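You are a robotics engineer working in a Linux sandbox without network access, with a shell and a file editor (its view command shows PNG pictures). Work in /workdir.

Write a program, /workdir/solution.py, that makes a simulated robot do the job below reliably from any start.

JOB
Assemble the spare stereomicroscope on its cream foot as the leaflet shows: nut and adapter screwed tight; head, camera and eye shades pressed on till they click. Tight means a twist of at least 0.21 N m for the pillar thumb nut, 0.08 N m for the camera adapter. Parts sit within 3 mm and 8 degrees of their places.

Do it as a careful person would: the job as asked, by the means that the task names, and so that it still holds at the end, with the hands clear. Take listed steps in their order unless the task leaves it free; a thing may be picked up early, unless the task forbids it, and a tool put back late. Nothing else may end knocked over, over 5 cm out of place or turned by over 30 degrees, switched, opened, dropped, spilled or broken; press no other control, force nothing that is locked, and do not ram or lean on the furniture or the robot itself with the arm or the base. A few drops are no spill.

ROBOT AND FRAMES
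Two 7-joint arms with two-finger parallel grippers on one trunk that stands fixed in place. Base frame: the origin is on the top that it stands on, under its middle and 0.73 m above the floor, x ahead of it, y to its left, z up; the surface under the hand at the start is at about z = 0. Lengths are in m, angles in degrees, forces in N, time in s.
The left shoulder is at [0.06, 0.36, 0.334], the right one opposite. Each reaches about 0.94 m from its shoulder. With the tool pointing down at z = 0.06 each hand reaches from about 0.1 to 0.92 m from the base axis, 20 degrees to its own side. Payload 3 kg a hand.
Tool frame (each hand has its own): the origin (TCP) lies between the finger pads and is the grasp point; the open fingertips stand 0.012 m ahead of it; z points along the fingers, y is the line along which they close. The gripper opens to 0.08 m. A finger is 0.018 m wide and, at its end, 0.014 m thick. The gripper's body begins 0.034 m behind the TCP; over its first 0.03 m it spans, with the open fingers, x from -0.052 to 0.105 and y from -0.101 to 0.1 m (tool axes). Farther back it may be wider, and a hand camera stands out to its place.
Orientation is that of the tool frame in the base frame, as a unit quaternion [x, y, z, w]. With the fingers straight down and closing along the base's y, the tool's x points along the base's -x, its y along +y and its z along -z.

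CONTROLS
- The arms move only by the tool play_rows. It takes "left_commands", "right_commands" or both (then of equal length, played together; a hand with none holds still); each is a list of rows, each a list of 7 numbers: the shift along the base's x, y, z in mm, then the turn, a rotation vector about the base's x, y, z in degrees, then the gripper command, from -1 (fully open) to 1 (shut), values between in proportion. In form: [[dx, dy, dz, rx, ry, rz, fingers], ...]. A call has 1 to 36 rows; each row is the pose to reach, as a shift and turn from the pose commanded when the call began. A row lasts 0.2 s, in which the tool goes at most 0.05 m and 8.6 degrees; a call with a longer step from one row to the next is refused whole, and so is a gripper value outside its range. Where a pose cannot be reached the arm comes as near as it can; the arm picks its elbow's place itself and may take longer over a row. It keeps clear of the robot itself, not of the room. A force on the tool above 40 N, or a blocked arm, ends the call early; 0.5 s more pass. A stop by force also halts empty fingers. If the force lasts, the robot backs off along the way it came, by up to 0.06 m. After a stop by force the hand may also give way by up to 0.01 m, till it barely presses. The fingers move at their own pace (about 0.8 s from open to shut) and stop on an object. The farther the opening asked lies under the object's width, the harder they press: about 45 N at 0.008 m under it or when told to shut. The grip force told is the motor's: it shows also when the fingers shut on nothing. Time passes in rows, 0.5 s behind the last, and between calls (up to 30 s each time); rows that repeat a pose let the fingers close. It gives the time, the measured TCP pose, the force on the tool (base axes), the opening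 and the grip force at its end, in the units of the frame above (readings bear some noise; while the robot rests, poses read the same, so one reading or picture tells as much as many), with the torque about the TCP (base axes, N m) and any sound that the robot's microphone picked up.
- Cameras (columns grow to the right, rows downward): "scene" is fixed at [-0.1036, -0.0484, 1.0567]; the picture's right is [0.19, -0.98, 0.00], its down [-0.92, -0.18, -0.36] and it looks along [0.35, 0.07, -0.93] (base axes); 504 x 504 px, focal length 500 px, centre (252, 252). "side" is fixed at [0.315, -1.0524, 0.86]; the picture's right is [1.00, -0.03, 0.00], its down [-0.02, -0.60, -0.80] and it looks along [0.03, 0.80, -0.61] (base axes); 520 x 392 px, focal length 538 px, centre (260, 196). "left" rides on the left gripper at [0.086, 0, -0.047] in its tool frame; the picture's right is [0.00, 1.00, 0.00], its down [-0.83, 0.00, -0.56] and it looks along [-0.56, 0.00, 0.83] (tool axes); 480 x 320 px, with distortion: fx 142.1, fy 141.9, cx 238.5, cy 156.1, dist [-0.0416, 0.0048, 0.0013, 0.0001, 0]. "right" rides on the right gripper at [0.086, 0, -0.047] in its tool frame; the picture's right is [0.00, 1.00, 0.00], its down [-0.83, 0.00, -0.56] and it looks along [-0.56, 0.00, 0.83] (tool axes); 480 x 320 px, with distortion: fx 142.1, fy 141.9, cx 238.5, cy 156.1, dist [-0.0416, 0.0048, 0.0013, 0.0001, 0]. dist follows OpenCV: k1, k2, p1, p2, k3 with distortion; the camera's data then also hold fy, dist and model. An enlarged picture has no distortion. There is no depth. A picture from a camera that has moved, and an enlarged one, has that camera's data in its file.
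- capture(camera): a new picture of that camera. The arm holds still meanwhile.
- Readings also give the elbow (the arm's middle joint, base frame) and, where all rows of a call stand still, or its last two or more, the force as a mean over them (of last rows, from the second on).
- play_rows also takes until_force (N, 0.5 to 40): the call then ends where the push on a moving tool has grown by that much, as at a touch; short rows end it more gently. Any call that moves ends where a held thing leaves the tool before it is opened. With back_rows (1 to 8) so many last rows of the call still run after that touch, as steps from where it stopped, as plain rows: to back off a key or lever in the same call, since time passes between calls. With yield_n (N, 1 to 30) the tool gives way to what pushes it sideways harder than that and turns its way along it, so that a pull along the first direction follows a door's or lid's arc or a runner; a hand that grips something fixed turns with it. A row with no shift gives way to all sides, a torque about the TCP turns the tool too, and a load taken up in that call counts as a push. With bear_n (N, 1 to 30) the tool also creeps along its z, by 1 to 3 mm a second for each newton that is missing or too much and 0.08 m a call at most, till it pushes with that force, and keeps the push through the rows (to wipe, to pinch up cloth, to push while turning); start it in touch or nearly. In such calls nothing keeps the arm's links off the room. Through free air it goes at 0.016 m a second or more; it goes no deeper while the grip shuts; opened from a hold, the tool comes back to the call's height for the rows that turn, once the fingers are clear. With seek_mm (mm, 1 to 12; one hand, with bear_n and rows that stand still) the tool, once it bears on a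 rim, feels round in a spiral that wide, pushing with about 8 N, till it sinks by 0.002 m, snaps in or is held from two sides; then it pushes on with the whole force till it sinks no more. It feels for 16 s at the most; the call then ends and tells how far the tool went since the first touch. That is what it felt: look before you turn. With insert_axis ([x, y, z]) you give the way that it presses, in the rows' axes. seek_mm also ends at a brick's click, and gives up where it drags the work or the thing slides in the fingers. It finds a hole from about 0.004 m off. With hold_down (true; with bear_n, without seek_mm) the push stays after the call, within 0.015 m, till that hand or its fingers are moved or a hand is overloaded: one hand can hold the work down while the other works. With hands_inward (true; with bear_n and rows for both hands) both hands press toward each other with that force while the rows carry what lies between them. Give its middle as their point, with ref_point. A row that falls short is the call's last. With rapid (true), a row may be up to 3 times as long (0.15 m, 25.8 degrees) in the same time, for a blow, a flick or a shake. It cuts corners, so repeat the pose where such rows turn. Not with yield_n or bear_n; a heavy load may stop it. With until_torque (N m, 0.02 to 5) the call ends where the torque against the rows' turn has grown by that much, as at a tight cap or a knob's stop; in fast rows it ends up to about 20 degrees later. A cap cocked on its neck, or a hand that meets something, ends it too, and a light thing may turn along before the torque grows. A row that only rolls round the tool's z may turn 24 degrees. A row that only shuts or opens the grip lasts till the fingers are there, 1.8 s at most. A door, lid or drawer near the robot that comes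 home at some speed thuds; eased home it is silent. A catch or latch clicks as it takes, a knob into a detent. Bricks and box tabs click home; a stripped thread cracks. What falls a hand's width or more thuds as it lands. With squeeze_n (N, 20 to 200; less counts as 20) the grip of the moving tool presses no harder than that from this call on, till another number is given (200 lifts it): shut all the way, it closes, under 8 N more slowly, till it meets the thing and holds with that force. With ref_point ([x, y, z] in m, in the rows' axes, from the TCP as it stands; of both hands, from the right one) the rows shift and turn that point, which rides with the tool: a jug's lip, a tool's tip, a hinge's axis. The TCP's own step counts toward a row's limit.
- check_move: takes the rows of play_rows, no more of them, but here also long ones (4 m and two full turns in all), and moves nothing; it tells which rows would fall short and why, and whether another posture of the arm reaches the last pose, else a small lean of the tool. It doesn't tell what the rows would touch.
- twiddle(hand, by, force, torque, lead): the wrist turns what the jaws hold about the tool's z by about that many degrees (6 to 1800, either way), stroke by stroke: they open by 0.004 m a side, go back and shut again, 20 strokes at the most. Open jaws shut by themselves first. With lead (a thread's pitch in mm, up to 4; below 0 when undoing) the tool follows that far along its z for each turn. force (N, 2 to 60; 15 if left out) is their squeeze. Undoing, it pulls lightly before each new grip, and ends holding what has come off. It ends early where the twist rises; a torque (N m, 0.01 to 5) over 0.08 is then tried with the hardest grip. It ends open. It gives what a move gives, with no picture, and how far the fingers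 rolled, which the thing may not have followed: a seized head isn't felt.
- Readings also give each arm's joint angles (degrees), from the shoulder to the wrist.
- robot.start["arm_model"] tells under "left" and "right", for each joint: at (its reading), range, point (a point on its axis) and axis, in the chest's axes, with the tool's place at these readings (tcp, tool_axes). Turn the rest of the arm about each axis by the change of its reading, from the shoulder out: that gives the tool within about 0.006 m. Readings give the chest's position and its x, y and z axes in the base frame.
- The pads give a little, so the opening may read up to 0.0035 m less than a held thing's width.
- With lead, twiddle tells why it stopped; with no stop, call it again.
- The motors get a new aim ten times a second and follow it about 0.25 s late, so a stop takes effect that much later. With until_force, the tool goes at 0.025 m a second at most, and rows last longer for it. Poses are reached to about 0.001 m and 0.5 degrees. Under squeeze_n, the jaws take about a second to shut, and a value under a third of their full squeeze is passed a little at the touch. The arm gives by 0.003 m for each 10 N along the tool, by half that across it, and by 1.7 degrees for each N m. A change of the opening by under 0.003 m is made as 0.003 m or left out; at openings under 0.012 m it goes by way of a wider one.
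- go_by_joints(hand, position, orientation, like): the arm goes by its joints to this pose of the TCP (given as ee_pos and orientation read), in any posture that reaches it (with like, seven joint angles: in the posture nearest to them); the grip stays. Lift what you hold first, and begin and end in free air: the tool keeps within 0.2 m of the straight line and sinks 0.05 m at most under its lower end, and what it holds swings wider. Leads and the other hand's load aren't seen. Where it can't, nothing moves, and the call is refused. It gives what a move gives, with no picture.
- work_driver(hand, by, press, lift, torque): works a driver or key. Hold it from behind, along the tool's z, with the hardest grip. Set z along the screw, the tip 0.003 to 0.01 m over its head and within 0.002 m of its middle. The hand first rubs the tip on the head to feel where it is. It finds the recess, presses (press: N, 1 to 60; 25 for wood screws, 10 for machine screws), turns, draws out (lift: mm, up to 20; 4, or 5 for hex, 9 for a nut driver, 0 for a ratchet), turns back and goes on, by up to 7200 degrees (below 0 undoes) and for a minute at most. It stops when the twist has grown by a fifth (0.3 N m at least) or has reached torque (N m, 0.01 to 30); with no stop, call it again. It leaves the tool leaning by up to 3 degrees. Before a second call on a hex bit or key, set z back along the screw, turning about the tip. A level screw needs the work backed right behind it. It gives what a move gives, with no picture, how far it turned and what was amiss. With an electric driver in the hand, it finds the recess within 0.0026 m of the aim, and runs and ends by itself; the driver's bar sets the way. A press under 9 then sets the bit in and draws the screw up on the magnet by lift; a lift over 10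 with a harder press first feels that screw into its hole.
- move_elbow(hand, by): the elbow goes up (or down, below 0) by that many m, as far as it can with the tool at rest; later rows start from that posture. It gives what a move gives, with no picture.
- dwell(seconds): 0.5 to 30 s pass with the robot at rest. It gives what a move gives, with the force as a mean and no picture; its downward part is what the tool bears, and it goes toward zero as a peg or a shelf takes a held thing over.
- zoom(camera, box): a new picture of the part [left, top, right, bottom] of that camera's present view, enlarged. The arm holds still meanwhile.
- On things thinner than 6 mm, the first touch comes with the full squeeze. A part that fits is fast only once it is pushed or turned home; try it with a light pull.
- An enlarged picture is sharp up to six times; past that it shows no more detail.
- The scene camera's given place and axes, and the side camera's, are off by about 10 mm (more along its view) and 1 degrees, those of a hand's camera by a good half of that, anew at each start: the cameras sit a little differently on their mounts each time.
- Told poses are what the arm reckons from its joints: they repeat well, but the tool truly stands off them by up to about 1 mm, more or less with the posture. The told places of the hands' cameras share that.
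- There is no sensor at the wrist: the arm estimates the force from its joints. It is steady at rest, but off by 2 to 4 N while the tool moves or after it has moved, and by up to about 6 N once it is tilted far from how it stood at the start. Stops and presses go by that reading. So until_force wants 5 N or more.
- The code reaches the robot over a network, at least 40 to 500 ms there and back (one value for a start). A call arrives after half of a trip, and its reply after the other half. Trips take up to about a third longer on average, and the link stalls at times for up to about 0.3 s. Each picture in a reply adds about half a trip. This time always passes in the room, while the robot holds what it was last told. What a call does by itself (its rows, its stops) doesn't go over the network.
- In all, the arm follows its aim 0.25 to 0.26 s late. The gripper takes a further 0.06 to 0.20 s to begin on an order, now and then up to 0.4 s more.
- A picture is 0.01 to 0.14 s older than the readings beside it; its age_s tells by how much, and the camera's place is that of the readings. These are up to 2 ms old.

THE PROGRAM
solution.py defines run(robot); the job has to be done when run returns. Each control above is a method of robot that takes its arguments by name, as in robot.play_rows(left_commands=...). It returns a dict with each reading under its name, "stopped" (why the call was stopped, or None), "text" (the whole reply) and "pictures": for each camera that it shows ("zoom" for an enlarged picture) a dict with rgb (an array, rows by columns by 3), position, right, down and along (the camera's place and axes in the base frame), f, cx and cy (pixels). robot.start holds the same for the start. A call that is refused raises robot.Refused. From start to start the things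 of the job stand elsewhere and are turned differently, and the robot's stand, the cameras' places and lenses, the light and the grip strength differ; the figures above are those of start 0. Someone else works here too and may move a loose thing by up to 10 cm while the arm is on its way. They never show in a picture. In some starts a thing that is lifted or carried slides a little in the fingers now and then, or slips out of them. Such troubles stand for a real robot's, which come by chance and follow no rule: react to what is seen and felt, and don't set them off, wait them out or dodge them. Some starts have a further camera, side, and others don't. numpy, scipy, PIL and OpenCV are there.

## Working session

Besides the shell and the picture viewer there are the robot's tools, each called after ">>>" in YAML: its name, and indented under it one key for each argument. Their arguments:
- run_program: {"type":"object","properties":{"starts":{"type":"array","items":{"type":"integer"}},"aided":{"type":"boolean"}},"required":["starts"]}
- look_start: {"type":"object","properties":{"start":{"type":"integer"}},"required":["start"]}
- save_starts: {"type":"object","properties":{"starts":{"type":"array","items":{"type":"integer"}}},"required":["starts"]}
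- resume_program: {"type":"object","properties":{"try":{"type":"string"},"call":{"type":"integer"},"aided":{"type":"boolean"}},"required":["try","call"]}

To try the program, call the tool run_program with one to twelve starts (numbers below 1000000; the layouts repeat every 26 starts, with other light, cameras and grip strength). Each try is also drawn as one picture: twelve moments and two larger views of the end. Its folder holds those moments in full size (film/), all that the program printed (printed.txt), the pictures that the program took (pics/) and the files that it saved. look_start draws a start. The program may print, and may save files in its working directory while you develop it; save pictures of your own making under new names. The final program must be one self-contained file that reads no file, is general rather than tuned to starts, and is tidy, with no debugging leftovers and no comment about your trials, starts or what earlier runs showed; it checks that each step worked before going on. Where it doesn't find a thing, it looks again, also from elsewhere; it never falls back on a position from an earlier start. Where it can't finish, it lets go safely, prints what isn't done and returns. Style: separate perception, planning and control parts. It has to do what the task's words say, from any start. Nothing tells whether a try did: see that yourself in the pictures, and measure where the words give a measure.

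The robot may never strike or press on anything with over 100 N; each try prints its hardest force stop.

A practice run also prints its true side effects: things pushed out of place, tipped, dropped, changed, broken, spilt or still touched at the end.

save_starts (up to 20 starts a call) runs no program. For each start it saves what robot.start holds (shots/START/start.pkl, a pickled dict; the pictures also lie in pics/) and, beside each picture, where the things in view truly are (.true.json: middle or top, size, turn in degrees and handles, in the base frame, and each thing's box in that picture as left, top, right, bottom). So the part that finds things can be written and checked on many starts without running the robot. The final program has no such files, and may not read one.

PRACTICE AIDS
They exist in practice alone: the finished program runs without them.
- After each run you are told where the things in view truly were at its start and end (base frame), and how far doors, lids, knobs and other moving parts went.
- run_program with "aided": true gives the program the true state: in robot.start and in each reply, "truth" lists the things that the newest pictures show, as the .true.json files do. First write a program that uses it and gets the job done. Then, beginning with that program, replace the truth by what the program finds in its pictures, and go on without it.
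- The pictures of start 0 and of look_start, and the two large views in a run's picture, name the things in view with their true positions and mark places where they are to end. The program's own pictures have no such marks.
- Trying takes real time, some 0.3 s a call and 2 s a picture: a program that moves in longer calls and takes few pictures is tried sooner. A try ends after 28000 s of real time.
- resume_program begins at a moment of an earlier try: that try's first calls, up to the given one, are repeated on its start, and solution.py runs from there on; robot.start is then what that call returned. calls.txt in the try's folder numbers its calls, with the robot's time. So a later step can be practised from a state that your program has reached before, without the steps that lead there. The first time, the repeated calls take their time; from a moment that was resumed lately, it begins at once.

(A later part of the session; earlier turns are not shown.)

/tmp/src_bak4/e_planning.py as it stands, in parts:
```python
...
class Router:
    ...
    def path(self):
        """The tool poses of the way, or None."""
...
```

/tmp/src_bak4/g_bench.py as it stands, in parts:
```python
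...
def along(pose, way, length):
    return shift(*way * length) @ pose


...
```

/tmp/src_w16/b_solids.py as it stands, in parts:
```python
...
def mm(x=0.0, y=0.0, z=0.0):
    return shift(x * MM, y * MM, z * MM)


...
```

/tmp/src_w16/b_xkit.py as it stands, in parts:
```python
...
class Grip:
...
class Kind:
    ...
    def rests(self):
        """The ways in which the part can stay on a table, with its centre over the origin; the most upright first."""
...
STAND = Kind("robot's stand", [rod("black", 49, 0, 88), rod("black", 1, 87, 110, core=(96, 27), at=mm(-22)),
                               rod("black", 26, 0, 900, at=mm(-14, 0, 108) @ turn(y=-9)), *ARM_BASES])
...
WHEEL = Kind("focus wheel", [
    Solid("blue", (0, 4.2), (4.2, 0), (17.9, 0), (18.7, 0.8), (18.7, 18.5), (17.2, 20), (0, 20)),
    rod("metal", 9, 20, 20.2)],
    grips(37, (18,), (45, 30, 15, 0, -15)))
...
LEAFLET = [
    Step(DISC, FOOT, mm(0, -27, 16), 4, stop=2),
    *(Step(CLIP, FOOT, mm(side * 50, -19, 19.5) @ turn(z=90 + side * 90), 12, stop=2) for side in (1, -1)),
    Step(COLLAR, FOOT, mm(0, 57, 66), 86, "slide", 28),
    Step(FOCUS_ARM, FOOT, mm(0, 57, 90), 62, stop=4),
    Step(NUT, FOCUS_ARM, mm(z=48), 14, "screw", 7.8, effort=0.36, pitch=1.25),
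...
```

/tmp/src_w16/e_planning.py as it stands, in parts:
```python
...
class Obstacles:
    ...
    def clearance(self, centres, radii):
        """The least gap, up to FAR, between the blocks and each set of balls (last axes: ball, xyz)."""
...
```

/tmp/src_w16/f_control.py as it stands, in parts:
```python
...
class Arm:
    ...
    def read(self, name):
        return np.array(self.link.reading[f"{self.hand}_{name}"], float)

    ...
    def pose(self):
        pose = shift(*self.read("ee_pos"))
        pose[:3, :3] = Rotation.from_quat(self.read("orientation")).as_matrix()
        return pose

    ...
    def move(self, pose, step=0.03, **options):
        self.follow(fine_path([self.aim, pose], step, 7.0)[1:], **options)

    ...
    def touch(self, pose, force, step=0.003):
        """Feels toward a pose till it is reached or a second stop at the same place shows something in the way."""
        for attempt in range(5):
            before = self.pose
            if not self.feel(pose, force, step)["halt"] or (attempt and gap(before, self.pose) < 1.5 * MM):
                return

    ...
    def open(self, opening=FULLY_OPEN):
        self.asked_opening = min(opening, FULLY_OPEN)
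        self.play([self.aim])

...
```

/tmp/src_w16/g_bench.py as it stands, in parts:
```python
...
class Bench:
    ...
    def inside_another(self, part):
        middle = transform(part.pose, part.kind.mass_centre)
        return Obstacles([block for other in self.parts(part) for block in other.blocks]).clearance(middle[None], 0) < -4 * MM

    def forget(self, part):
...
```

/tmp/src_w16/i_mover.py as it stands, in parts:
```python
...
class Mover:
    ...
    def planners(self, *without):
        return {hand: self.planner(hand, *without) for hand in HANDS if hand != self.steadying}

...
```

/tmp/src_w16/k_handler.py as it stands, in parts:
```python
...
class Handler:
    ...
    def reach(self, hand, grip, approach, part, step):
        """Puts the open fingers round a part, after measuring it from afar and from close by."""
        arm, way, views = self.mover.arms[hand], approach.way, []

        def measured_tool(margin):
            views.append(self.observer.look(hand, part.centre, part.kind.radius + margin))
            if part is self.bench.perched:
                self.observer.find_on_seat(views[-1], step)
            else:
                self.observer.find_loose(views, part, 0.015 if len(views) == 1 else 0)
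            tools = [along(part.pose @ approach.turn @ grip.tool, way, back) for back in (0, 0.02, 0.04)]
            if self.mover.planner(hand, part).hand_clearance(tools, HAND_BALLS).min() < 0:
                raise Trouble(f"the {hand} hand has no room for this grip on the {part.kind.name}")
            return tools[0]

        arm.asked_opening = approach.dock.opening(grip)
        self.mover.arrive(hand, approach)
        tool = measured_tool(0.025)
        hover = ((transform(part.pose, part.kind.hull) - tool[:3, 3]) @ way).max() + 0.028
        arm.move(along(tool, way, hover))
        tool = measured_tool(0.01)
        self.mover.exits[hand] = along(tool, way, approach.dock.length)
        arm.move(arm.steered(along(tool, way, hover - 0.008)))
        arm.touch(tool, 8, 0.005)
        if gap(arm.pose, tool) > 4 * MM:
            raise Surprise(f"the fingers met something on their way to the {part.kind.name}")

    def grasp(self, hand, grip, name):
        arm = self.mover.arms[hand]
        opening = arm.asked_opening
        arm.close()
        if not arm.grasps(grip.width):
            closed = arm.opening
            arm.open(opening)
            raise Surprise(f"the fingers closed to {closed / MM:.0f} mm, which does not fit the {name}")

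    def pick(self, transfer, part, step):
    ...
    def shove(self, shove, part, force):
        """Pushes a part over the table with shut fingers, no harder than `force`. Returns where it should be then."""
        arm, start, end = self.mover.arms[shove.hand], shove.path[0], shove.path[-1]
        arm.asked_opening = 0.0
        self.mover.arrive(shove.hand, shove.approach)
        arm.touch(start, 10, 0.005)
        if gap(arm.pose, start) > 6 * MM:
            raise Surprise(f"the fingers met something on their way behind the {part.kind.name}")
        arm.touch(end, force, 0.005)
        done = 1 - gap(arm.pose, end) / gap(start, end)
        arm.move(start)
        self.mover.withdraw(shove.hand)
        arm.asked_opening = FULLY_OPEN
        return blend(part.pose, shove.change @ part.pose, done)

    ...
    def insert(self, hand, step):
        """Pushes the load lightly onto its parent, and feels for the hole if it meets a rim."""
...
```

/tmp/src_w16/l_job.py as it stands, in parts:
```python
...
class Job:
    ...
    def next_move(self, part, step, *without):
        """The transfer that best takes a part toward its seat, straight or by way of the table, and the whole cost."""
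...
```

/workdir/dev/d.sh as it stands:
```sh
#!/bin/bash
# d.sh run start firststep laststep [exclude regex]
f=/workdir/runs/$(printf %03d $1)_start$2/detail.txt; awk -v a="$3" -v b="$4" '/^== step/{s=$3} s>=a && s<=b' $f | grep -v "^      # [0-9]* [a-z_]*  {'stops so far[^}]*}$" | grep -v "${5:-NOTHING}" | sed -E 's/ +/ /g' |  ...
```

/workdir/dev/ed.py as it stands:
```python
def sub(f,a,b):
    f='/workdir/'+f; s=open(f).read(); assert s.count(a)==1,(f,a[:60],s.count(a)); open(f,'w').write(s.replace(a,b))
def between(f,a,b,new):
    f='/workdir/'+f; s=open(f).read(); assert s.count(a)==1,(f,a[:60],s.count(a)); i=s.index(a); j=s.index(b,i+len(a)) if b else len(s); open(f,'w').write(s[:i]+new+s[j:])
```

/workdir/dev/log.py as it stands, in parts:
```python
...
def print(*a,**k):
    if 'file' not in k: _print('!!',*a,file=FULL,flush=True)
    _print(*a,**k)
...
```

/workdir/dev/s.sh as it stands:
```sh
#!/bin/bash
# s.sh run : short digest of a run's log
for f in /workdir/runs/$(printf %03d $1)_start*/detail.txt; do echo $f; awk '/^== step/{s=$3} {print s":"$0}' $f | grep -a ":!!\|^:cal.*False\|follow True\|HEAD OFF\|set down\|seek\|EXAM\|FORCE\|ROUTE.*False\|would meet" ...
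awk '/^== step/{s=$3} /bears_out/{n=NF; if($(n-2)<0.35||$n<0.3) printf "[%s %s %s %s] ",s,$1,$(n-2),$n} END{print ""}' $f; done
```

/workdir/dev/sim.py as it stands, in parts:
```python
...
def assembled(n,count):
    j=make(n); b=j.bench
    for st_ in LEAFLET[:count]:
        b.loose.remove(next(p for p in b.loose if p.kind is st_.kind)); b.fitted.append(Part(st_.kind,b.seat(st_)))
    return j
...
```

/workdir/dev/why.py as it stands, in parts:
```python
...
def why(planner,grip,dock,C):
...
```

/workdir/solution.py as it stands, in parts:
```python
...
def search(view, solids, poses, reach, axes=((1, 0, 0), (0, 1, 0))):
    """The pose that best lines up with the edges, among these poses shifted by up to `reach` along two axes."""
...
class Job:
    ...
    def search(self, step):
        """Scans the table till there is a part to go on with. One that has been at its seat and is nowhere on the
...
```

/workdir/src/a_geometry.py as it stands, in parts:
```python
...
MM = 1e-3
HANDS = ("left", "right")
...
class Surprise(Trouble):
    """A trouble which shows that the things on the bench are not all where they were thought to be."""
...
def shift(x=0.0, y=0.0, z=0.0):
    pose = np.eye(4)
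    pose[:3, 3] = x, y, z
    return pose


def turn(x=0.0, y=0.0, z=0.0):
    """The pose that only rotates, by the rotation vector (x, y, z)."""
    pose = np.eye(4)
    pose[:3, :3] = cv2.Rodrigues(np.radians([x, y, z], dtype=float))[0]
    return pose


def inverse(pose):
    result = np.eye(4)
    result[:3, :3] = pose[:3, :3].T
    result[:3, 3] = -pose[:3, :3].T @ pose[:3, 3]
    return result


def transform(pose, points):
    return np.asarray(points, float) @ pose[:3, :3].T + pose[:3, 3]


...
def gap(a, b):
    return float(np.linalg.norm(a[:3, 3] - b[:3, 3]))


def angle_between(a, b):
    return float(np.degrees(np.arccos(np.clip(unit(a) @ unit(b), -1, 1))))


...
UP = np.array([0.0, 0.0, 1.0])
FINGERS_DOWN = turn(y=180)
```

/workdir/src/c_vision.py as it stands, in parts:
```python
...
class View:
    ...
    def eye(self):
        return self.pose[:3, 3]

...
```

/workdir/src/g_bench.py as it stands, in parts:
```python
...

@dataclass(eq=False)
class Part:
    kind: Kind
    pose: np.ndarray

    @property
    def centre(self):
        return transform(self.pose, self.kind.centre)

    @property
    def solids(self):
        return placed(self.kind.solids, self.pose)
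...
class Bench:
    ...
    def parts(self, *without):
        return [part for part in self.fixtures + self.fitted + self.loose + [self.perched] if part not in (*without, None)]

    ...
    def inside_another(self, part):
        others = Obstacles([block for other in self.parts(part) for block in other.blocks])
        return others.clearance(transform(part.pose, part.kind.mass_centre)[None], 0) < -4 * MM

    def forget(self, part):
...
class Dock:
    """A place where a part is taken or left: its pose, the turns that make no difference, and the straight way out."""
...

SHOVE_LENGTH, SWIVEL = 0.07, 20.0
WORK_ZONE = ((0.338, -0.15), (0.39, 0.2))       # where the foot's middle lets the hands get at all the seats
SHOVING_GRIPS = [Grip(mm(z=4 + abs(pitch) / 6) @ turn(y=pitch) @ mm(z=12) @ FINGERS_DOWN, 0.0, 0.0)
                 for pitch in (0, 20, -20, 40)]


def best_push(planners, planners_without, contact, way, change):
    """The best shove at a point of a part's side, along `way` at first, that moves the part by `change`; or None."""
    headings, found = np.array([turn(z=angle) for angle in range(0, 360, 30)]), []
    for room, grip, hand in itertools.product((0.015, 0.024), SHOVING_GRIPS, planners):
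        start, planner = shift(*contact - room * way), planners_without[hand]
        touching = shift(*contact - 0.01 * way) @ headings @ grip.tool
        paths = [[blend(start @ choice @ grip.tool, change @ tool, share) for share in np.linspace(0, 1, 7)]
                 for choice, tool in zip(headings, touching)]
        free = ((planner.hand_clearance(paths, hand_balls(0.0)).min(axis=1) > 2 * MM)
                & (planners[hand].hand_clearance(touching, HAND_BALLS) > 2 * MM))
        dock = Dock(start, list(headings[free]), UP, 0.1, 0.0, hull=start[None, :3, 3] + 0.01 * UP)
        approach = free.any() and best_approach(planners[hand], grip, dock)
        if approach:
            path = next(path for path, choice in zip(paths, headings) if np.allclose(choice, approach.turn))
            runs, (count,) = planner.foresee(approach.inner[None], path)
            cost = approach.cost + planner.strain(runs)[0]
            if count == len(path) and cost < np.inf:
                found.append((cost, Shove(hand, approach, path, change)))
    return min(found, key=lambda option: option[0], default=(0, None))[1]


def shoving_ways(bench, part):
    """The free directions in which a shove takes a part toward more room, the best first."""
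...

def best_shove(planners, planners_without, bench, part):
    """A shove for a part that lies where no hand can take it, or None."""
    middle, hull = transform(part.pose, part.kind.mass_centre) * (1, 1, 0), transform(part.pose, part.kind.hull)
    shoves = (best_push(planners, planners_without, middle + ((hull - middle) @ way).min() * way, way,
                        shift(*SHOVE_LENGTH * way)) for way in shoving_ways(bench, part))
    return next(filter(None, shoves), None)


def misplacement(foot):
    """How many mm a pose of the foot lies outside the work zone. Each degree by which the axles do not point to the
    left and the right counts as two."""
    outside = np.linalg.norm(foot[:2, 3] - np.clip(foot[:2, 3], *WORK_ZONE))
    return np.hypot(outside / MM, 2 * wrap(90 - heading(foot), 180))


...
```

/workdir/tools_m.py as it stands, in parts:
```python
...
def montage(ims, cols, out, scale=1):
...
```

```bash
cd /workdir && cat > dev/t_y.py <<'E'
import sys; A=sys.argv[1:]; sys.argv=sys.argv[:1]
exec(open('/workdir/dev/why.py').read())
j=assembled(37,7); b=j.bench
part=next(p for p in b.loose if p.kind is WHEEL)
rest=[r for r in WHEEL.rests if abs(r[2,2])<.1][0]
P=turn(z=90-np.degrees(np.arctan2(rest[1,2],rest[0,2])))@rest; c=transform(P,WHEEL.centre); part.pose=shift(.015-c[0],.255-c[1])@P
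ways=shoving_ways(b,part); print([round(np.degrees(np.arctan2(w[1],w[0]))) for w in ways])
middle, hull = transform(part.pose, part.kind.mass_centre) * (1, 1, 0), transform(part.pose, part.kind.hull)
PL=j.mover.planners()
for way in ways:
  contact=middle + ((hull - middle) @ way).min() * way
  for pitch in (0,20,-20,40,-40,55,65):
    g=Grip(mm(z=4 + abs(pitch) / 6) @ turn(y=pitch) @ mm(z=12) @ FINGERS_DOWN, 0.0, 0.0); r=[]
    for h in HANDS:
        C=Counter(); start=shift(*contact-.018*way)
        why(PL[h],g,Dock(start,[turn(z=a) for a in range(0,360,15)],UP,.1,0.,hull=start[None,:3,3]+.01*UP),C); r.append(dict(C))
    if any(set(c)-{'finger','body'} for c in r): print(round(np.degrees(np.arctan2(way[1],way[0]))),pitch,r,flush=True)
E
export OMP_NUM_THREADS=1 OPENBLAS_NUM_THREADS=1; time python3 dev/t_y.py 2>&1 | cut -c1-200 | head -50
```

```text
[-60, -40, -80, -20, -100, -120, -140]
real	0m1.566s
user	0m1.382s
sys	0m0.120s
```

```bash
cd /workdir && python3 - <<'E'
s=open('dev/t_y.py').read()
i=s.index('for way in ways:')
s=s[:i]+'''
for spot in ((-.018,.25),(-.018,.243),(-.016,.235),(.015,.247)):
  for pitch in (0,20,-20,40,-40,55,65):
    g=Grip(mm(z=4 + abs(pitch) / 6) @ turn(y=pitch) @ mm(z=12) @ FINGERS_DOWN, 0.0, 0.0); r=[]
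    for h in HANDS:
        C=Counter(); start=shift(*spot,.036*(spot[0]>0))
        why(PL[h],g,Dock(start,[turn(z=a) for a in range(0,360,15)],UP,.1,0.,hull=start[None,:3,3]+.01*UP),C); r.append(dict(C))
    if any(set(c)-{'finger','body'} for c in r): print(spot,pitch,r,flush=True)
'''
open('dev/t_y.py','w').write(s)
E
export OMP_NUM_THREADS=1 OPENBLAS_NUM_THREADS=1; time python3 dev/t_y.py 2>&1 | cut -c1-200 | head -40
```

```text
[-60, -40, -80, -20, -100, -120, -140]
(-0.018, 0.25) 55 [{'finger': 28, 'body': 8, 'arm': 1}, {'finger': 28, 'body': 8, 'arm': 1}]
(-0.018, 0.243) 55 [{'finger': 26, 'body': 12, 'arm': 1}, {'finger': 26, 'body': 12, 'arm': 1}]
(-0.016, 0.235) 55 [{'finger': 16, 'body': 20, 'arm': 4}, {'finger': 16, 'body': 20, 'arm': 2, 'follow': 2}]
(0.015, 0.247) -40 [{'finger': 27, 'body': 8, 'OK': 3, 'arm': 3, 'slack': 1, 'odd': 1}, {'finger': 26, 'body': 12, 'arm': 3, 'odd': 1}]
(0.015, 0.247) 55 [{'finger': 24, 'body': 10, 'arm': 5, 'OK': 3}, {'finger': 24, 'body': 15, 'arm': 1, 'odd': 1, 'OK': 1}]
(0.015, 0.247) 65 [{'finger': 22, 'body': 15, 'arm': 4, 'OK': 1}, {'finger': 22, 'body': 20}]
real	0m4.006s
user	0m3.682s
sys	0m0.206s
```

```bash
cd /workdir && sed -n 28,133p src/f_control.py; cut -c1-250 dev/res.py; grep -an "" runs/080_start37/calls.txt | sed -n '376,392p' | cut -c1-130
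```

```text
    def __init__(self, link, hand):
        self.link, self.hand = link, hand
        self.kinematics = Kinematics(hand, link.robot.start)
        self.aim = self.pose
        self.asked_opening = FULLY_OPEN

    def read(self, name):
        return np.array(self.link.reading[f"{self.hand}_{name}"], float)

    @property
    def pose(self):
        pose = shift(*self.read("ee_pos"))
        pose[:3, :3] = Rotation.from_quat(self.read("orientation")).as_matrix()
        return pose

    @property
    def posture(self):
        return self.read("joint angles")

    @property
    def opening(self):
        return float(self.read("width"))

    @property
    def force(self):
        return self.read("wrist_force")

    def play(self, path, **options):
        """Plays up to 36 poses as rows. Returns the reply, with "halt": why it ended early, or None."""
        fingers = 1 - 2 * self.asked_opening / FULLY_OPEN
        rows = [[*(pose - self.aim)[:3, 3] / MM, *rotation_between(self.aim, pose), fingers] for pose in path]
        reply = self.link.call("play_rows", **{f"{self.hand}_commands": np.round(rows, 4).tolist()}, **options)
        reply["halt"] = reply["stopped"] or next((key for key in reply if "out of reach" in key), None)
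        if "bear_n" in options or "yield_n" in options or (reply["halt"] and "until_force" not in options):
            self.aim = self.pose
        elif reply["halt"]:
            self.aim = min(fine_path([self.aim, *path], 0.2 * MM), key=lambda pose: gap(pose, self.pose))
        else:
            self.aim = path[-1]
        return reply

    def follow(self, path, **options):
        """Goes along a path of any length; raises Trouble if it is held up."""
        path = fine_path([self.aim, *path], 0.048, 8.4)[1:]
        for chunk in np.array_split(np.array(path), (len(path) + 35) // 36):
            halt = self.play(list(chunk), **options)["halt"]
            if halt:
                raise Surprise(f"the {self.hand} arm was held up: {halt}")

    def move(self, pose, step=0.03, **options):
        self.follow(fine_path([self.aim, pose], step, 7.0)[1:], **options)

    def steered(self, pose):
        """The aim that takes the tool to a pose if it goes on lagging behind its aim as it does now."""
        aim = turn(*rotation_between(self.pose, self.aim)) @ pose
        aim[:3, 3] = pose[:3, 3] + (self.aim - self.pose)[:3, 3]
        return aim

    def take_posture(self, posture):
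        """Swings the elbow round to a posture that holds the tool where it is."""
        if np.abs(posture - self.posture).max() > 4:
            reply = self.link.call("go_by_joints", hand=self.hand, position=self.aim[:3, 3].tolist(), like=posture.tolist(),
                                   orientation=Rotation.from_matrix(self.aim[:3, :3]).as_quat().tolist())
            if reply["stopped"]:
                self.aim = self.pose
                raise Surprise(f"the {self.hand} arm was held up: {reply['stopped']}")

    def feel(self, pose, force, step=0.003):
        """Goes slowly toward a pose till the push has grown by `force`. Returns the reply."""
        aim = self.steered(pose)
        return self.play(fine_path([self.aim, aim], max(step, gap(self.aim, aim) / 35))[1:], until_force=force)

    def touch(self, pose, force, step=0.003):
        """Feels toward a pose till it is reached or a second stop at the same place shows something in the way."""
        for attempt in range(5):
            before = self.pose
            if not self.feel(pose, force, step)["halt"] or (attempt and gap(before, self.pose) < 1.5 * MM):
                return

    def seek(self, way, force=8):
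        """Bears along a direction and feels round for the hole."""
        self.play([self.aim] * 2, bear_n=force, seek_mm=3, insert_axis=way.tolist())

    def unwind(self, pose, back):
        """Goes to the place and the axis of a pose, and rolls the last joint to so many degrees short of its middle."""
        roll, now = -back - self.kinematics.roll(self.posture), heading(inverse(pose) @ self.aim)
        self.follow([pose @ turn(z=now + share * roll) for share in (0, 0.5, 1)])

    def twiddle(self, degrees, torque, pitch):
        """Screws down what lies between the jaws, by so many degrees at most. Tells whether the torque was reached."""
        reply = self.link.call("twiddle", hand=self.hand, by=degrees, force=25, torque=torque, lead=pitch)
        self.aim, self.asked_opening = self.pose, self.opening
        return "torque asked for" in (reply["stopped"] or "")

    def open(self, opening=FULLY_OPEN):
        self.asked_opening = min(opening, FULLY_OPEN)
        self.play([self.aim])

    def close(self):
        self.asked_opening = 0.0
        self.play([self.aim] * 3, squeeze_n=60)

    def grasps(self, width):
        return -4.5 * MM < self.opening - width < 2 * MM



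# development only: goes on from a moment of an earlier try
RES=pickle.load(open('/workdir/dev/res.pkl','rb'))
_jinit=Job.__init__
def jinit(s,robot):
    now=robot.start
    class R:
        start=RES['start']
        def __getattr__(r,k): return getattr(robot,k)
    _jinit(s,R()); s.mover.link.reading=now
    for a in s.mover.arms.values(): a.aim=a.pose
Job.__init__=jinit
def prepare(s):
    KN={k.name:k for k in list(globals().values()) if isinstance(k,Kind)}; S=RES['state']; b=s.bench; n=RES['step']
    s.surveyor.top=S['top']; b.room=walls(*S['top']); P=lambda L:[Part(KN[k],p) for k,p in L]
    b.fixtures=P(S['fixtures']); b.fitted=P(S['fitted'])[:n+1]; b.loose=P(RES.get('loose',[]))
    if 'foot' in RES: x,y,a=RES['foot']; b.foot.pose=mm(x,y)@turn(z=a)
    b.reseat(); s.tolerated=1e9
    for h,c in s.observer.cameras.items(): c.correction=S['cor'][h]; c.wood=RES['wood']
    exec(RES.get('first',''),dict(globals(),s=s))
Job.prepare=prepare
_do=Job.do
Job.do=lambda s,step: RES['step']<=LEAFLET.index(step)<RES.get('end',99) and _do(s,step)
if 'end' in RES: Job.centre_head=lambda s:None
376:376 888.3 s play_rows
377:377 890.5 s play_rows
378:378 898.6 s play_rows
379:379 906.3 s play_rows
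380:380 907.5 s go_by_joints
381:381 909.3 s play_rows
382:382 909.7 s zoom
383:383 910.2 s zoom
384:384 910.7 s zoom
385:385 911.2 s zoom
386:386 911.7 s zoom
387:387 912.2 s zoom
388:388 912.7 s zoom
389:389 913.2 s zoom
390:390 916.7 s play_rows
391:391 918.0 s go_by_joints
392:392 918.4 s zoom
```

>>> save_starts:
  starts: [37]

```text
shots/37: start.pkl, pics/000_scene.true.json, pics/000_right.true.json, pics/000_left.true.json, pics/000_side.true.json
```

```bash
cd /workdir && python3 - <<'E'
import sys; sys.path.insert(0,'dev')
from ed import sub,between
between('src/g_bench.py','''@dataclass
class Shove:''','''SHOVE_LENGTH, SWIVEL''','''@dataclass
class Shove:
    """How shut fingers push a part over the table from behind, or drag it by its top."""
    hand: str
    approach: Approach      # down behind the part, or just over it
    path: list              # the tool's poses from there on
    change: np.ndarray      # how the part should move
    drags: bool


''')
sub('src/g_bench.py','''                 for pitch in (0, 20, -20, 40)]
''','''                 for pitch in (0, 20, -20, 40)]
DRAGGING_GRIPS = [Grip(mm(z=2) @ turn(y=pitch) @ mm(-9 * np.sign(pitch), 0, 12) @ FINGERS_DOWN, 0.0, 0.0)
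                  for pitch in (0, 25, -25, -40, 45, 60)]
''')
sub('src/g_bench.py','''    """The best shove at a point of a part's side, along `way` at first, that moves the part by `change`; or None."""
    headings, found = np.array([turn(z=angle) for angle in range(0, 360, 30)]), []
    for room, grip, hand in itertools.product((0.015, 0.024), SHOVING_GRIPS, planners):
''','''    """The best shove that comes along `way` to a point of a part and then moves the part by `change`; or None."""
    headings, drags, found = np.array([turn(z=angle) for angle in range(0, 360, 30)]), way[2] < -0.5, []
    for room, grip, hand in itertools.product((0.015, 0.024), DRAGGING_GRIPS if drags else SHOVING_GRIPS, planners):
''')
sub('src/g_bench.py','''Shove(hand, approach, path, change)))''','''Shove(hand, approach, path, change, drags)))''')
between('src/g_bench.py','''def best_shove(''','''def misplacement''','''def best_shove(planners, planners_without, bench, part):
    """A shove for a part that lies where no hand can take it, or None. It is dragged only if it cannot be pushed."""
    middle, hull = transform(part.pose, part.kind.mass_centre) * (1, 1, 0), transform(part.pose, part.kind.hull)
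    ways, top = shoving_ways(bench, part), middle + (hull[:, 2].max() - 0.01) * UP
    pushes = [(middle + ((hull - middle) @ way).min() * way, way, shift(*SHOVE_LENGTH * way)) for way in ways]
    drags = [(top + inset * way, -UP, shift(*SHOVE_LENGTH * way)) for inset in (0, 7 * MM) for way in ways]
    return next(filter(None, (best_push(planners, planners_without, *push) for push in pushes + drags)), None)


''')
sub('src/k_handler.py','''        """Pushes a part over the table with shut fingers, no harder than `force`. Returns where it should be then."""''','''        """Moves a part over the table with shut fingers, no harder than `force`. Returns where it should be then."""''')
sub('src/k_handler.py','''            raise Surprise(f"the fingers met something on their way behind the {part.kind.name}")
        arm.touch(end, force, 0.005)
        done = 1 - gap(arm.pose, end) / gap(start, end)
        arm.move(start)
''','''            raise Surprise(f"the fingers met something on their way to the {part.kind.name}")
        if shove.drags:
            arm.touch(along(end, UP, -0.008) if False else inverse(shove.change) @ along(end, UP, -0.008), 6, 0.002)
            arm.move(along(arm.aim, UP, -1.5 * MM))
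            end = shove.change @ arm.aim
        arm.touch(end, force, 0.005)
        done = 1 - gap(arm.pose, end) / gap(start, end)
        if shove.drags:
            arm.move(along(arm.aim, UP, 0.015))
        arm.move(start)
'''.replace("along(end, UP, -0.008) if False else ",""))
E
cat > dev/t_y.py <<'E'
import sys; A=sys.argv[1:]; sys.argv=sys.argv[:1]
exec(open('/workdir/dev/sim.py').read())
rng=np.random.default_rng(int(A[0]))
def trial(si,pose_fn,tag):
    j=assembled(37,si); b=j.bench; step=LEAFLET[si]
    part=next(p for p in b.loose if p.kind is step.kind); b.loose=[p for p in b.loose if p is part or np.linalg.norm(p.centre[:2])>.3 and p.centre[0]>.25]
    part.pose=pose_fn(part,b); t=time.time()
    c,T=j.next_move(part,step)
    s=None if T else best_shove(j.mover.planners(),j.mover.planners(part),b,part)
    print(tag,part.kind.name,(part.centre*1000).round(),'up',part.pose[:3,2].round(1),'GRIP' if T else 'NONE' if not s else ('DRAG' if s.drags else 'PUSH')+f' {s.hand} {angle_between(s.path[0][:3,2],-UP):.0f} {s.change[:2,3].round(3)}','%.0fs'%(time.time()-t),flush=True)
def case37(part,b):
    rest=WHEEL.rests[1]; P=turn(z=90-np.degrees(np.arctan2(rest[1,2],rest[0,2])))@rest; c=transform(P,WHEEL.centre); return shift(.015-c[0],.255-c[1])@P
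if A[0]=='0': trial(7,case37,'37')
def rolled(part,b):
    O=Obstacles(Part(STAND,np.eye(4)).blocks)
    while True:
        rest=part.kind.rests[rng.integers(len(part.kind.rests))]; P=turn(z=rng.uniform(0,360))@rest
        p=np.array([.3,rng.uniform(-.15,.2),0]); a=rng.uniform(np.pi*.6,np.pi*1.4); d=np.array([np.cos(a),np.sin(a),0])
        for k in range(200):
            p=p+d*.002
            if p[0]<-.03 or abs(p[1])>.5: break
            if O.clearance(transform(shift(*p)@P,part.kind.hull),0.)<.004: return shift(*p)@P
for n in range(int(A[1])): trial(int(rng.choice([3,5,7,8,10,12,15,17])),rolled,'')
E
export OMP_NUM_THREADS=1 OPENBLAS_NUM_THREADS=1; (timeout 240 python3 dev/t_y.py 0 30 > /tmp/y0.txt 2>&1 &  timeout 240 python3 dev/t_y.py 1 30 > /tmp/y1.txt 2>&1; wait); cat /tmp/y0.txt /tmp/y1.txt | cut -c1-140 | tail -64
```

```text
37 focus wheel [ 15. 255.  19.] up [-0.  1.  0.] NONE 23s
 eyepiece [  92. -274.   25.] up [ 0. -0. -1.] NONE 38s
 stop collar [37. 61. 18.] up [-1.  0.  0.] GRIP 7s
 eye shade [ 91. 259.  17.] up [0.4 0.9 0.1] NONE 17s
 zoom ring [ 66. -33.  28.] up [1.  0.2 0. ] GRIP 77s
 camera adapter [55. 37. 20.] up [0. 0. 1.] GRIP 3s
 focus wheel [149. 329.  10.] up [0. 0. 1.] NONE 16s
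 eye shade [ 132. -300.   17.] up [-0.2  1.   0.1] NONE 19s
 light ring [ 120. -274.   18.] up [0. 0. 1.] GRIP 11s
 eyepiece [ 83. 243.  14.] up [ 0.5 -0.9 -0. ] GRIP 6s
 stop collar [ 30. 241.  15.] up [ 0.7 -0.7  0. ] DRAG left 60 [ 0.05 -0.04] 21s
 zoom ring [ 66. -43.  10.] up [0. 0. 1.] GRIP 8s
 stop collar [ -15. -245.   15.] up [0.3 1.  0. ] GRIP 5s
 eyepiece [ 106. -282.   25.] up [-0. -0. -1.] NONE 37s
 zoom ring [142. 307.  28.] up [1.  0.1 0. ] NONE 47s
 zoom ring [134. 288.  28.] up [0.4 0.9 0. ] GRIP 65s
```

```bash
cd /workdir && cp /tmp/src_w16/k_handler.py src/k_handler.py && cp /tmp/src_w16/g_bench.py src/g_bench.py && python3 - <<'E'
import sys; sys.path.insert(0,'dev')
from ed import sub
sub('src/g_bench.py','''        middle = transform(part.pose, part.kind.mass_centre)
        return Obstacles([block for other in self.parts(part) for block in other.blocks]).clearance(middle[None], 0) < -4 * MM
''','''        others = Obstacles([block for other in self.parts(part) for block in other.blocks])
        return others.clearance(transform(part.pose, part.kind.mass_centre)[None], 0) < -4 * MM
''')
E
./mk.sh dev/log.py; cmp solution.py runs/080_start37/solution.py && echo same
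cat > dev/ends.py <<'E'
# ends.py RUN : the last hand-camera views of the head in each try of a run (log build), or the film's last frame
import sys,glob,re; sys.path.insert(0,'/workdir')
from tools_m import montage
import cv2,numpy as np
ims=[]
for d in sorted(glob.glob(f'/workdir/runs/{int(sys.argv[1]):03d}_start*')):
    zs=sorted(glob.glob(d+'/pics/*zoom*.png'),key=lambda f:int(re.search(r'/(\d+)_[^/]*$',f).group(1)))
    for f in zs[-2:]:
        im=cv2.imread(f)[...,::-1]; im=cv2.resize(im,(390,260),interpolation=cv2.INTER_AREA); im=np.ascontiguousarray(np.clip(255*(im/255*1.2)**.75,0,255).astype('u1'))
        cv2.putText(im,d.split('start')[1],(4,18),0,.7,(255,255,0),2); ims.append(im)
montage(ims,4,'/workdir/m.png'); print(len(ims))
E
ls runs/080_start38/pics | tail -3; python3 dev/ends.py 80
```

```text
same
993_zoom.png
995_zoom.json
995_zoom.png
16
```

View /workdir/m.png

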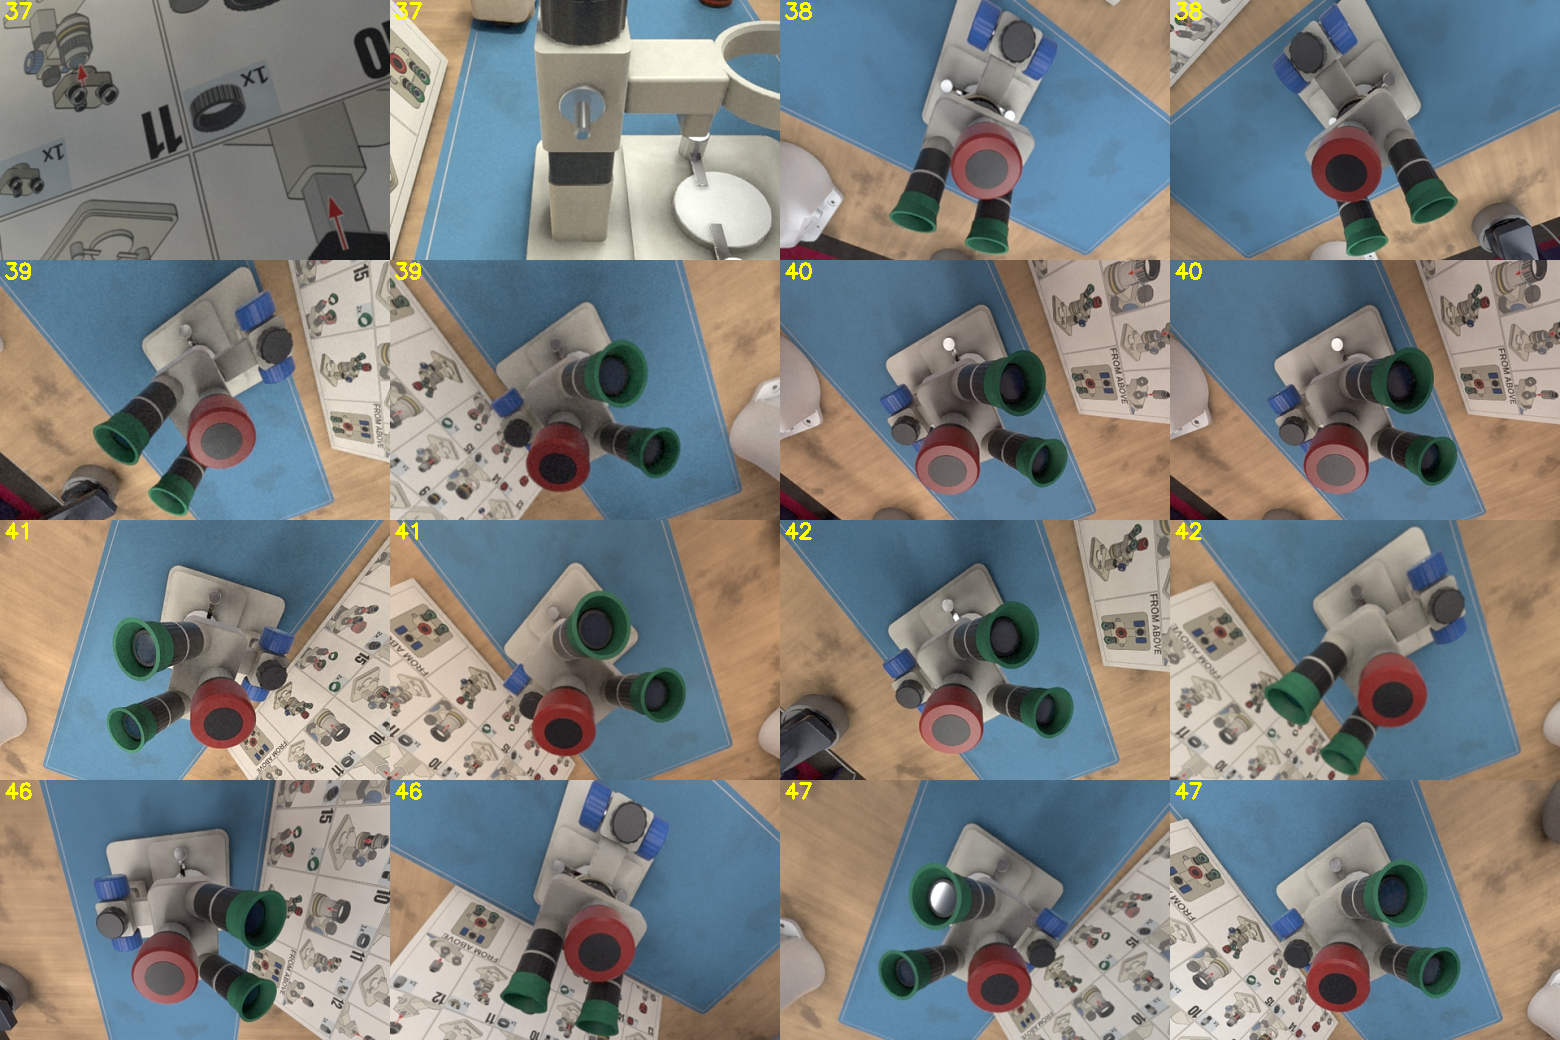

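```bash
cd /workdir && W=150 dev/s.sh 80 | awk '/start37/{skip=1} /start38/{skip=0} !skip' | cut -c1-170 | head -90
```

```text
/workdir/runs/080_start38/detail.txt
9:!! zoom objective: the left arm was held up: stopped in row 12 (left hand): the held thing left the tool; 
9: EXAM zoom objective [108, 109, 110] up [0.98 0.03 0.17] [287. -39. 26.]
9: seek 526 [-1.5 1.1 8.9 -0.3 -0.2 0.1] [ 2.7 -0.3 2.9]
9: seek 529 [-1.2 -1. 9.2 0.1 0.1 1.2] [ 2. -2.4 4.2]
9:!! zoom objective: the zoom objective stays 9 mm above its seat
9: seek 543 [-0.1 -1. 8.9 0.1 -0.1 1.2] [ 3.7 -3.4 3.4]
9: seek 546 [-1.3 0.9 9.2 -0.2 -0.5 0.6] [ 2.5 -0.6 3.4]
9:!! zoom objective: the zoom objective stays 9 mm above its seat
9: set down right [199.6 -20. 3.9 0. -12. 0. ]
14:!! eyepiece: the right arm : the held thing left the tool; 
14: EXAM eye shade [170, 171, 172] up [ 0. -0. 1.] [475. -74. 9.]
14: EXAM eyepiece [173, 174] up [ 1. 0. -0.01] [620. 18. 14.]
15:!! eyepiece: the right arm : the held thing left the tool; 
15: EXAM eyepiece [191, 192] up [ 1. -0. -0.01] [636. -55. 14.]
15: set down left [224.5 -20. 14.4 0. -90.3 0. ]
17:HEAD OFFSET [-1.9 0.9 0. 0. 0. 0.8]
17:HEAD OFFSET [-1.5 1.3 0. 0. 0. 0.3]
17:HEAD OFFSET [-1.4 0.7 0. 0. 0. 0.6]
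17:!! The microscope is assembled.
[5 v73 0.34 0.95] 
/workdir/runs/080_start39/detail.txt
2: set down right [ 520. -300. 0. 0. 0. 0.]
2: set down left [328.3 300. 13.9 0. 32. 0. ]
17:HEAD OFFSET [-1.2 -0.2 0. 0. 0. -3.5]
17:HEAD OFFSET [0.1 0.2 0. 0. 0. 0.4]
17:!! The microscope is assembled.
[5 v70 0.34 0.90] [5 v71 0.28 0.90] 
/workdir/runs/080_start40/detail.txt
0: set down left [ 280. -220. 0. 0. 0. 0.]
1: set down right [ 266.1 -220. 0. 0. 0. 0. ]
2: set down left [ 266.1 -220. 0. 0. 0. 0. ]
3: seek 298 [-0.8 -0.9 4.2 1.6 1. 0.4] [ 1.9 0.8 -0.8]
6: seek 434 [ 0.9 0.9 -1.4 -0.4 0.6 0. ] [ 0.8 -2.1 -1.5]
7: seek 463 [ 0.3 5.5 -8.5 -0.9 0.2 0.3] [ 2.3 1.2 -0.8]
10:!! zoom ring: the left arm : the held thing left the tool; 
10: EXAM zoom ring [125, 126, 127] up [0. 0. 1.] [152. -87. 10.]
11:!! binocular head: the right arm : the held thing left the tool; 
11: EXAM binocular head [143, 144, 145] up [-0. -0. 1.] [331. 57. 35.]
12: set down left [300.5 0. 14.1 0. -90. 0. ]
16: seek 937 [ 0.7 0.6 1.9 -0.5 -0.2 0.3] [-0.3 0.4 1.4]
17:!! eye shade: the left arm was held up: stopped in row 18 (left hand): the held thing left the tool; 
17: EXAM eye shade [203, 204] NONE [0.63 0.03 0. ]
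17: EXAM eye shade [205, 206] NONE [ 0.14 -0.39 0. ]
17: EXAM eye shade [207, 208, 209] NONE [ 0.44 -0.02 0. ]
17: EXAM eye shade [210, 211, 212] up [0. 0. 1.] [373. 152. 26.]
17:!! eye shade: the right hand has no room for this grip on the eye shade
17:!! eye shade: the eye shade is not where it was
17: EXAM eye shade [222] up [-0.94 -0. -0.34] [ 201. -571. 20.]
17:!! eye shade: the eye shade is not where it was
17: EXAM eye shade [229, 230] NONE [0.65 0.11 0. ]
17: EXAM eye shade [231] up [-0.83 0.04 0.55] [ 94. 425. 18.]
17:!! eye shade: no hand can take the eye shade where it lies
17: EXAM eye shade [238, 239] NONE [0.65 0.1 0. ]
17: EXAM eye shade [240, 241] NONE [0.66 0. 0. ]
17: EXAM eye shade [242, 243, 244] NONE [ 0.44 -0.02 0. ]
17: EXAM eye shade [245, 246, 247] up [0. 0. 1.] [373. 152. 26.]
17: set down left [200. 0. 0. 0. 0. 0.]
17: seek 1374 [-0.9 1. 1. -0.1 0.3 -0.9] [0.2 1.4 7.8]
17:HEAD OFFSET [ 1.2 2. 0. 0. 0. -1.5]
17:HEAD OFFSET [ 1.1 0.2 0. 0. 0. -0.8]
17:!! The microscope is assembled.
[4 v66 0.53 0.16] [5 v84 0.34 0.99] [17 v215 0.13 0.96] [17 v223 0.09 0.58] 
/workdir/runs/080_start41/detail.txt
5:!! pillar thumb nut: the right arm : the held thing left the tool; 
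5: EXAM pillar thumb nut [69, 70, 71] up [-0. -0. -1.] [390. 85. 10.]
5:!! pillar thumb nut: the left hand has no room for this grip on the pillar thumb nut
5: set down left [329.5 200. 15. 0. -90. 0. ]
17:HEAD OFFSET [ 0.7 1.7 0. 0. 0. -1.3]
17:HEAD OFFSET [ 0.6 0.2 0. 0. 0. -0.1]
17:!! The microscope is assembled.

/workdir/runs/080_start42/detail.txt
4: seek 229 [-0. 3. 0.4 0.5 -0. 0. ] [-0.5 1.3 0.1]
12: set down right [ 268.8 200. 30.2 0. -122. 0. ]
17:HEAD OFFSET [-0.7 0.9 0. 0. 0. 1.6]
17:!! The microscope is assembled.
[5 v62 0.28 0.90] [5 v63 0.31 0.91] 
/workdir/runs/080_start46/detail.txt
0:follow True [318.2 166.7 -0. -0. 0. 143.9]
0: set down right [ 306.1 -400. 0. 0. 0. 0. ]
0:follow True [338.4 192.1 0. -0. 0. 125.6]
0:follow True [354.8 163.6 0. -0. 0. 107.6]
0: set down left [ 540. -172.3 0. 0. 0. 0. ]
0:follow True [348.7 184.5 0. -0. 0. 96.6]
2: set down right [ 326.1 -400. 0. 0. 0. 0. ]
5: set down left [ 320. -400. 0. 0. 0. 0.]
17:HEAD OFFSET [-0.3 -0.1 0. 0. 0. -0.9]
17:!! The microscope is assembled.
```

```bash
cd /workdir && W=170 dev/d.sh 80 38 9 9 | grep -av "ROUTE\|^loose" | cut -c1-170 | head -70
```

```text
== step 9 zoom objective call 413 t 852.2 foot [373.7 128.4 -84.2] head 0.0
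 pick left [262. -12. 43.] up 1.00 grip [ 0. 0. 77. 0. 0. 0.] cost 0.3 0.1 0.2 [ 57. -5. 5. 151. 1. 34. 61.] [ 39. -27. 0. 155. 0. 52. -45.]
 v100 find_loose zoom objective [-0.4 0.8 0. -0. 0.1 -0. ] 0.78 
 v100 bears_out zoom objective [ 0. -0. -0.1 -0. 0.1 -0. ] 0.78 col 0.88
 v101 find_loose zoom objective [ 0.2 -0.1 0.1 -0. -0. 0. ] 0.71 
 v101 bears_out zoom objective [ 0.1 0. 0.1 0. 0.1 -0. ] 0.7 col 0.85
 feel 429 8 free [ 0. -0.8 0.4 -0.1 -0.1 -0.1] [-1. -0.6 0.5]
 closed 430 41.9 44.0
 # 432 play_rows stopped in row 12 (left hand): the held thing left the tool; the commanded pose is now the measured one {'heard': 'thud'}
!! zoom objective: the left arm was held up: stopped in row 12 (left hand): the held thing left the tool; the commanded pose is now the measured one
follow False [373.7 128.4 0. 0. 0. -84.2]
 EXAM zoom objective [108, 109, 110] up [0.98 0.03 0.17] [287. -39. 26.]
 pick right [287. -39. 26.] up 0.17 grip [ 4.9 -0. 44.4 0. 80. 0. ] cost 8.4 0.1 3.9 [ 40. -1. 17. 155. -24. 31. 33.] [ 91. 13. -14. 134. -99. 69. -33.]
 v111 find_loose zoom objective [ 0.5 -0.2 -0.3 -0. 0.1 0.6] 0.57 
 v111 bears_out zoom objective [ 0.2 0.1 -0.4 0. -0. -0. ] 0.62 col 0.83
 v112 find_loose zoom objective [ 0.3 0.3 -0.6 0.1 -0.1 0. ] 0.57 
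 v112 bears_out zoom objective [ 0.3 0.4 -0.6 0.2 -0.2 -0. ] 0.74 col 0.78
 feel 508 8 free [-0.5 -0.3 0.6 -0.1 -0.3 0.1] [-0.6 -1. 0.1]
 closed 509 51.2 43.5
 v113 find_load zoom objective [-0.2 -0.1 -0.1 -0. 0.2 -0. ] 0.32 
 v113 find_load zoom objective [-0.6 -0.1 0.9 0. 1.2 0. ] 0.37 
 v113 find_load zoom objective [-1.2 -0.3 1.4 0. -0.8 -0. ] 0.76 
 v113 find_load zoom objective [-1.2 -0.3 1.4 0. -0.8 -0. ] 0.75 
 LOAD 113 zoom objective [-1.2 -0.3 1.4 0. -0.8 -0. ] truth-est 
 v114 find_assembly assembly [-0.2 1.1 0. -0. -0. 0. ] 0.74 
 v114 find_assembly assembly [-0.3 1.5 0. -0. -0. 0.3] 0.76 
 v114 find_fitted light ring [-0.4 0.2 0. 0. -0. -0. ] 0.95 
 v115 find_load zoom objective [-0.1 -0. 0. 0. 0. 0. ] 0.73 
 v115 find_load zoom objective [-0.5 -0.1 0.9 0. 1.2 0.1] 0.4 
 v115 find_load zoom objective [-1.2 -0.4 1.4 0. -0.8 0. ] 0.73 
 v115 find_load zoom objective [-1.2 -0.4 1.4 0. -0.8 0. ] 0.73 
 LOAD 115 zoom objective [-1.2 -0.4 1.4 0. -0.8 0. ] truth-est 
 v116 find_fitted light ring [ 0.2 0.1 0. 0. 0. -0. ] 0.94 
 feel 524 7 HALT [-0.3 -0.8 9.1 -0. -0.2 0. ] [ 3.6 -1.3 3.3]
 feel 525 7 HALT [-0.6 -0.8 9.1 -0. 0.2 0. ] [ 3.4 -1.6 3.1]
 # 526 play_rows stopped in row 2 (right hand): it sank and bears again, or is held from two sides; the commanded pose is now the measured one {'the right tool went since
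 seek 526 [-1.5 1.1 8.9 -0.3 -0.2 0.1] [ 2.7 -0.3 2.9]
 feel 527 7 HALT [-1.5 1.3 8.8 -0.2 -0.2 -0. ] [ 3. -0.8 2.4]
 feel 528 7 HALT [-1.5 1. 8.8 -0.2 -0.2 -0. ] [ 2.3 -1. 2.3]
 # 529 play_rows stopped in row 2 (right hand): it sank and bears again, or is held from two sides; the commanded pose is now the measured one {'the right tool went since
 seek 529 [-1.2 -1. 9.2 0.1 0.1 1.2] [ 2. -2.4 4.2]
 feel 530 7 HALT [-1.2 -1. 9.2 0.1 0.1 1.2] [ 2.1 -2.5 3.9]
 feel 531 7 HALT [-1.2 -1.1 9.2 -0. 0.1 0.7] [ 2.7 -1.7 3.3]
!! zoom objective: the zoom objective stays 9 mm above its seat
 v117 find_load zoom objective [-0. 0. 0. -0. 0.1 -0. ] 0.75 
 v117 find_load zoom objective [-0.5 -0.2 0.9 -0. 1.3 -0.1] 0.34 
 v117 find_load zoom objective [-1.2 -0.3 1.5 0. -0.7 -0.1] 0.73 
 v117 find_load zoom objective [-1.2 -0.3 1.5 0. -0.7 -0.1] 0.73 
 LOAD 117 zoom objective [-1.2 -0.4 1.4 0. -0.8 0. ] truth-est 
 v118 find_assembly assembly [-0.1 0.6 0. -0. -0. -0. ] 0.7 
 v118 find_assembly assembly [-0.1 0.9 0. -0. -0. 0.3] 0.76 
 v118 find_fitted light ring [-0.5 0.2 0. 0. 0. -0. ] 0.86 
 v119 find_load zoom objective [ 0. 0. -0. -0. -0. -0.] 0.74 
 v119 find_load zoom objective [-0.5 -0.1 0.9 0. 1.3 0.1] 0.38 
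 v119 find_load zoom objective [-1.2 -0.3 1.4 0. -0.8 -0. ] 0.74 
 v119 find_load zoom objective [-1.2 -0.3 1.4 0. -0.8 -0. ] 0.74 
 LOAD 119 zoom objective [-1.2 -0.4 1.4 0. -0.8 0. ] truth-est 
 v120 find_fitted light ring [-0. 0. 0. 0. 0. -0.] 0.9 
 feel 541 7 HALT [-0.5 0.3 9.1 0. 0.2 -0.2] [ 1.5 -1.7 2.4]
 feel 542 7 HALT [ 0.4 0.5 9.1 0. -0.2 0.3] [ 2.3 -1.6 3.5]
 # 543 play_rows stopped in row 2 (right hand): it sank and bears again, or is held from two sides; the commanded pose is now the measured one {'the right tool went since
 seek 543 [-0.1 -1. 8.9 0.1 -0.1 1.2] [ 3.7 -3.4 3.4]
 feel 544 7 HALT [-0.4 -1. 9. 0.1 0.3 0.8] [ 2.3 -1.9 2.2]
 feel 545 7 HALT [-0. -1. 8.9 0.1 -0.2 1. ] [ 2.4 -1. 3.2]
 # 546 play_rows stopped in row 2 (right hand): it sank and bears again, or is held from two sides; the commanded pose is now the measured one {'the right tool went since
 seek 546 [-1.3 0.9 9.2 -0.2 -0.5 0.6] [ 2.5 -0.6 3.4]
 feel 547 7 HALT [-1.4 1.1 9.1 -0.1 -0.2 0.5] [ 2.9 -1.2 2.4]
 feel 548 7 HALT [-1.1 1.1 9.2 -0.1 -0.2 0.5] [ 2.4 -0.2 3.2]
!! zoom objective: the zoom objective stays 9 mm above its seat
 set down right [199.6 -20. 3.9 0. -12. 0. ]
```

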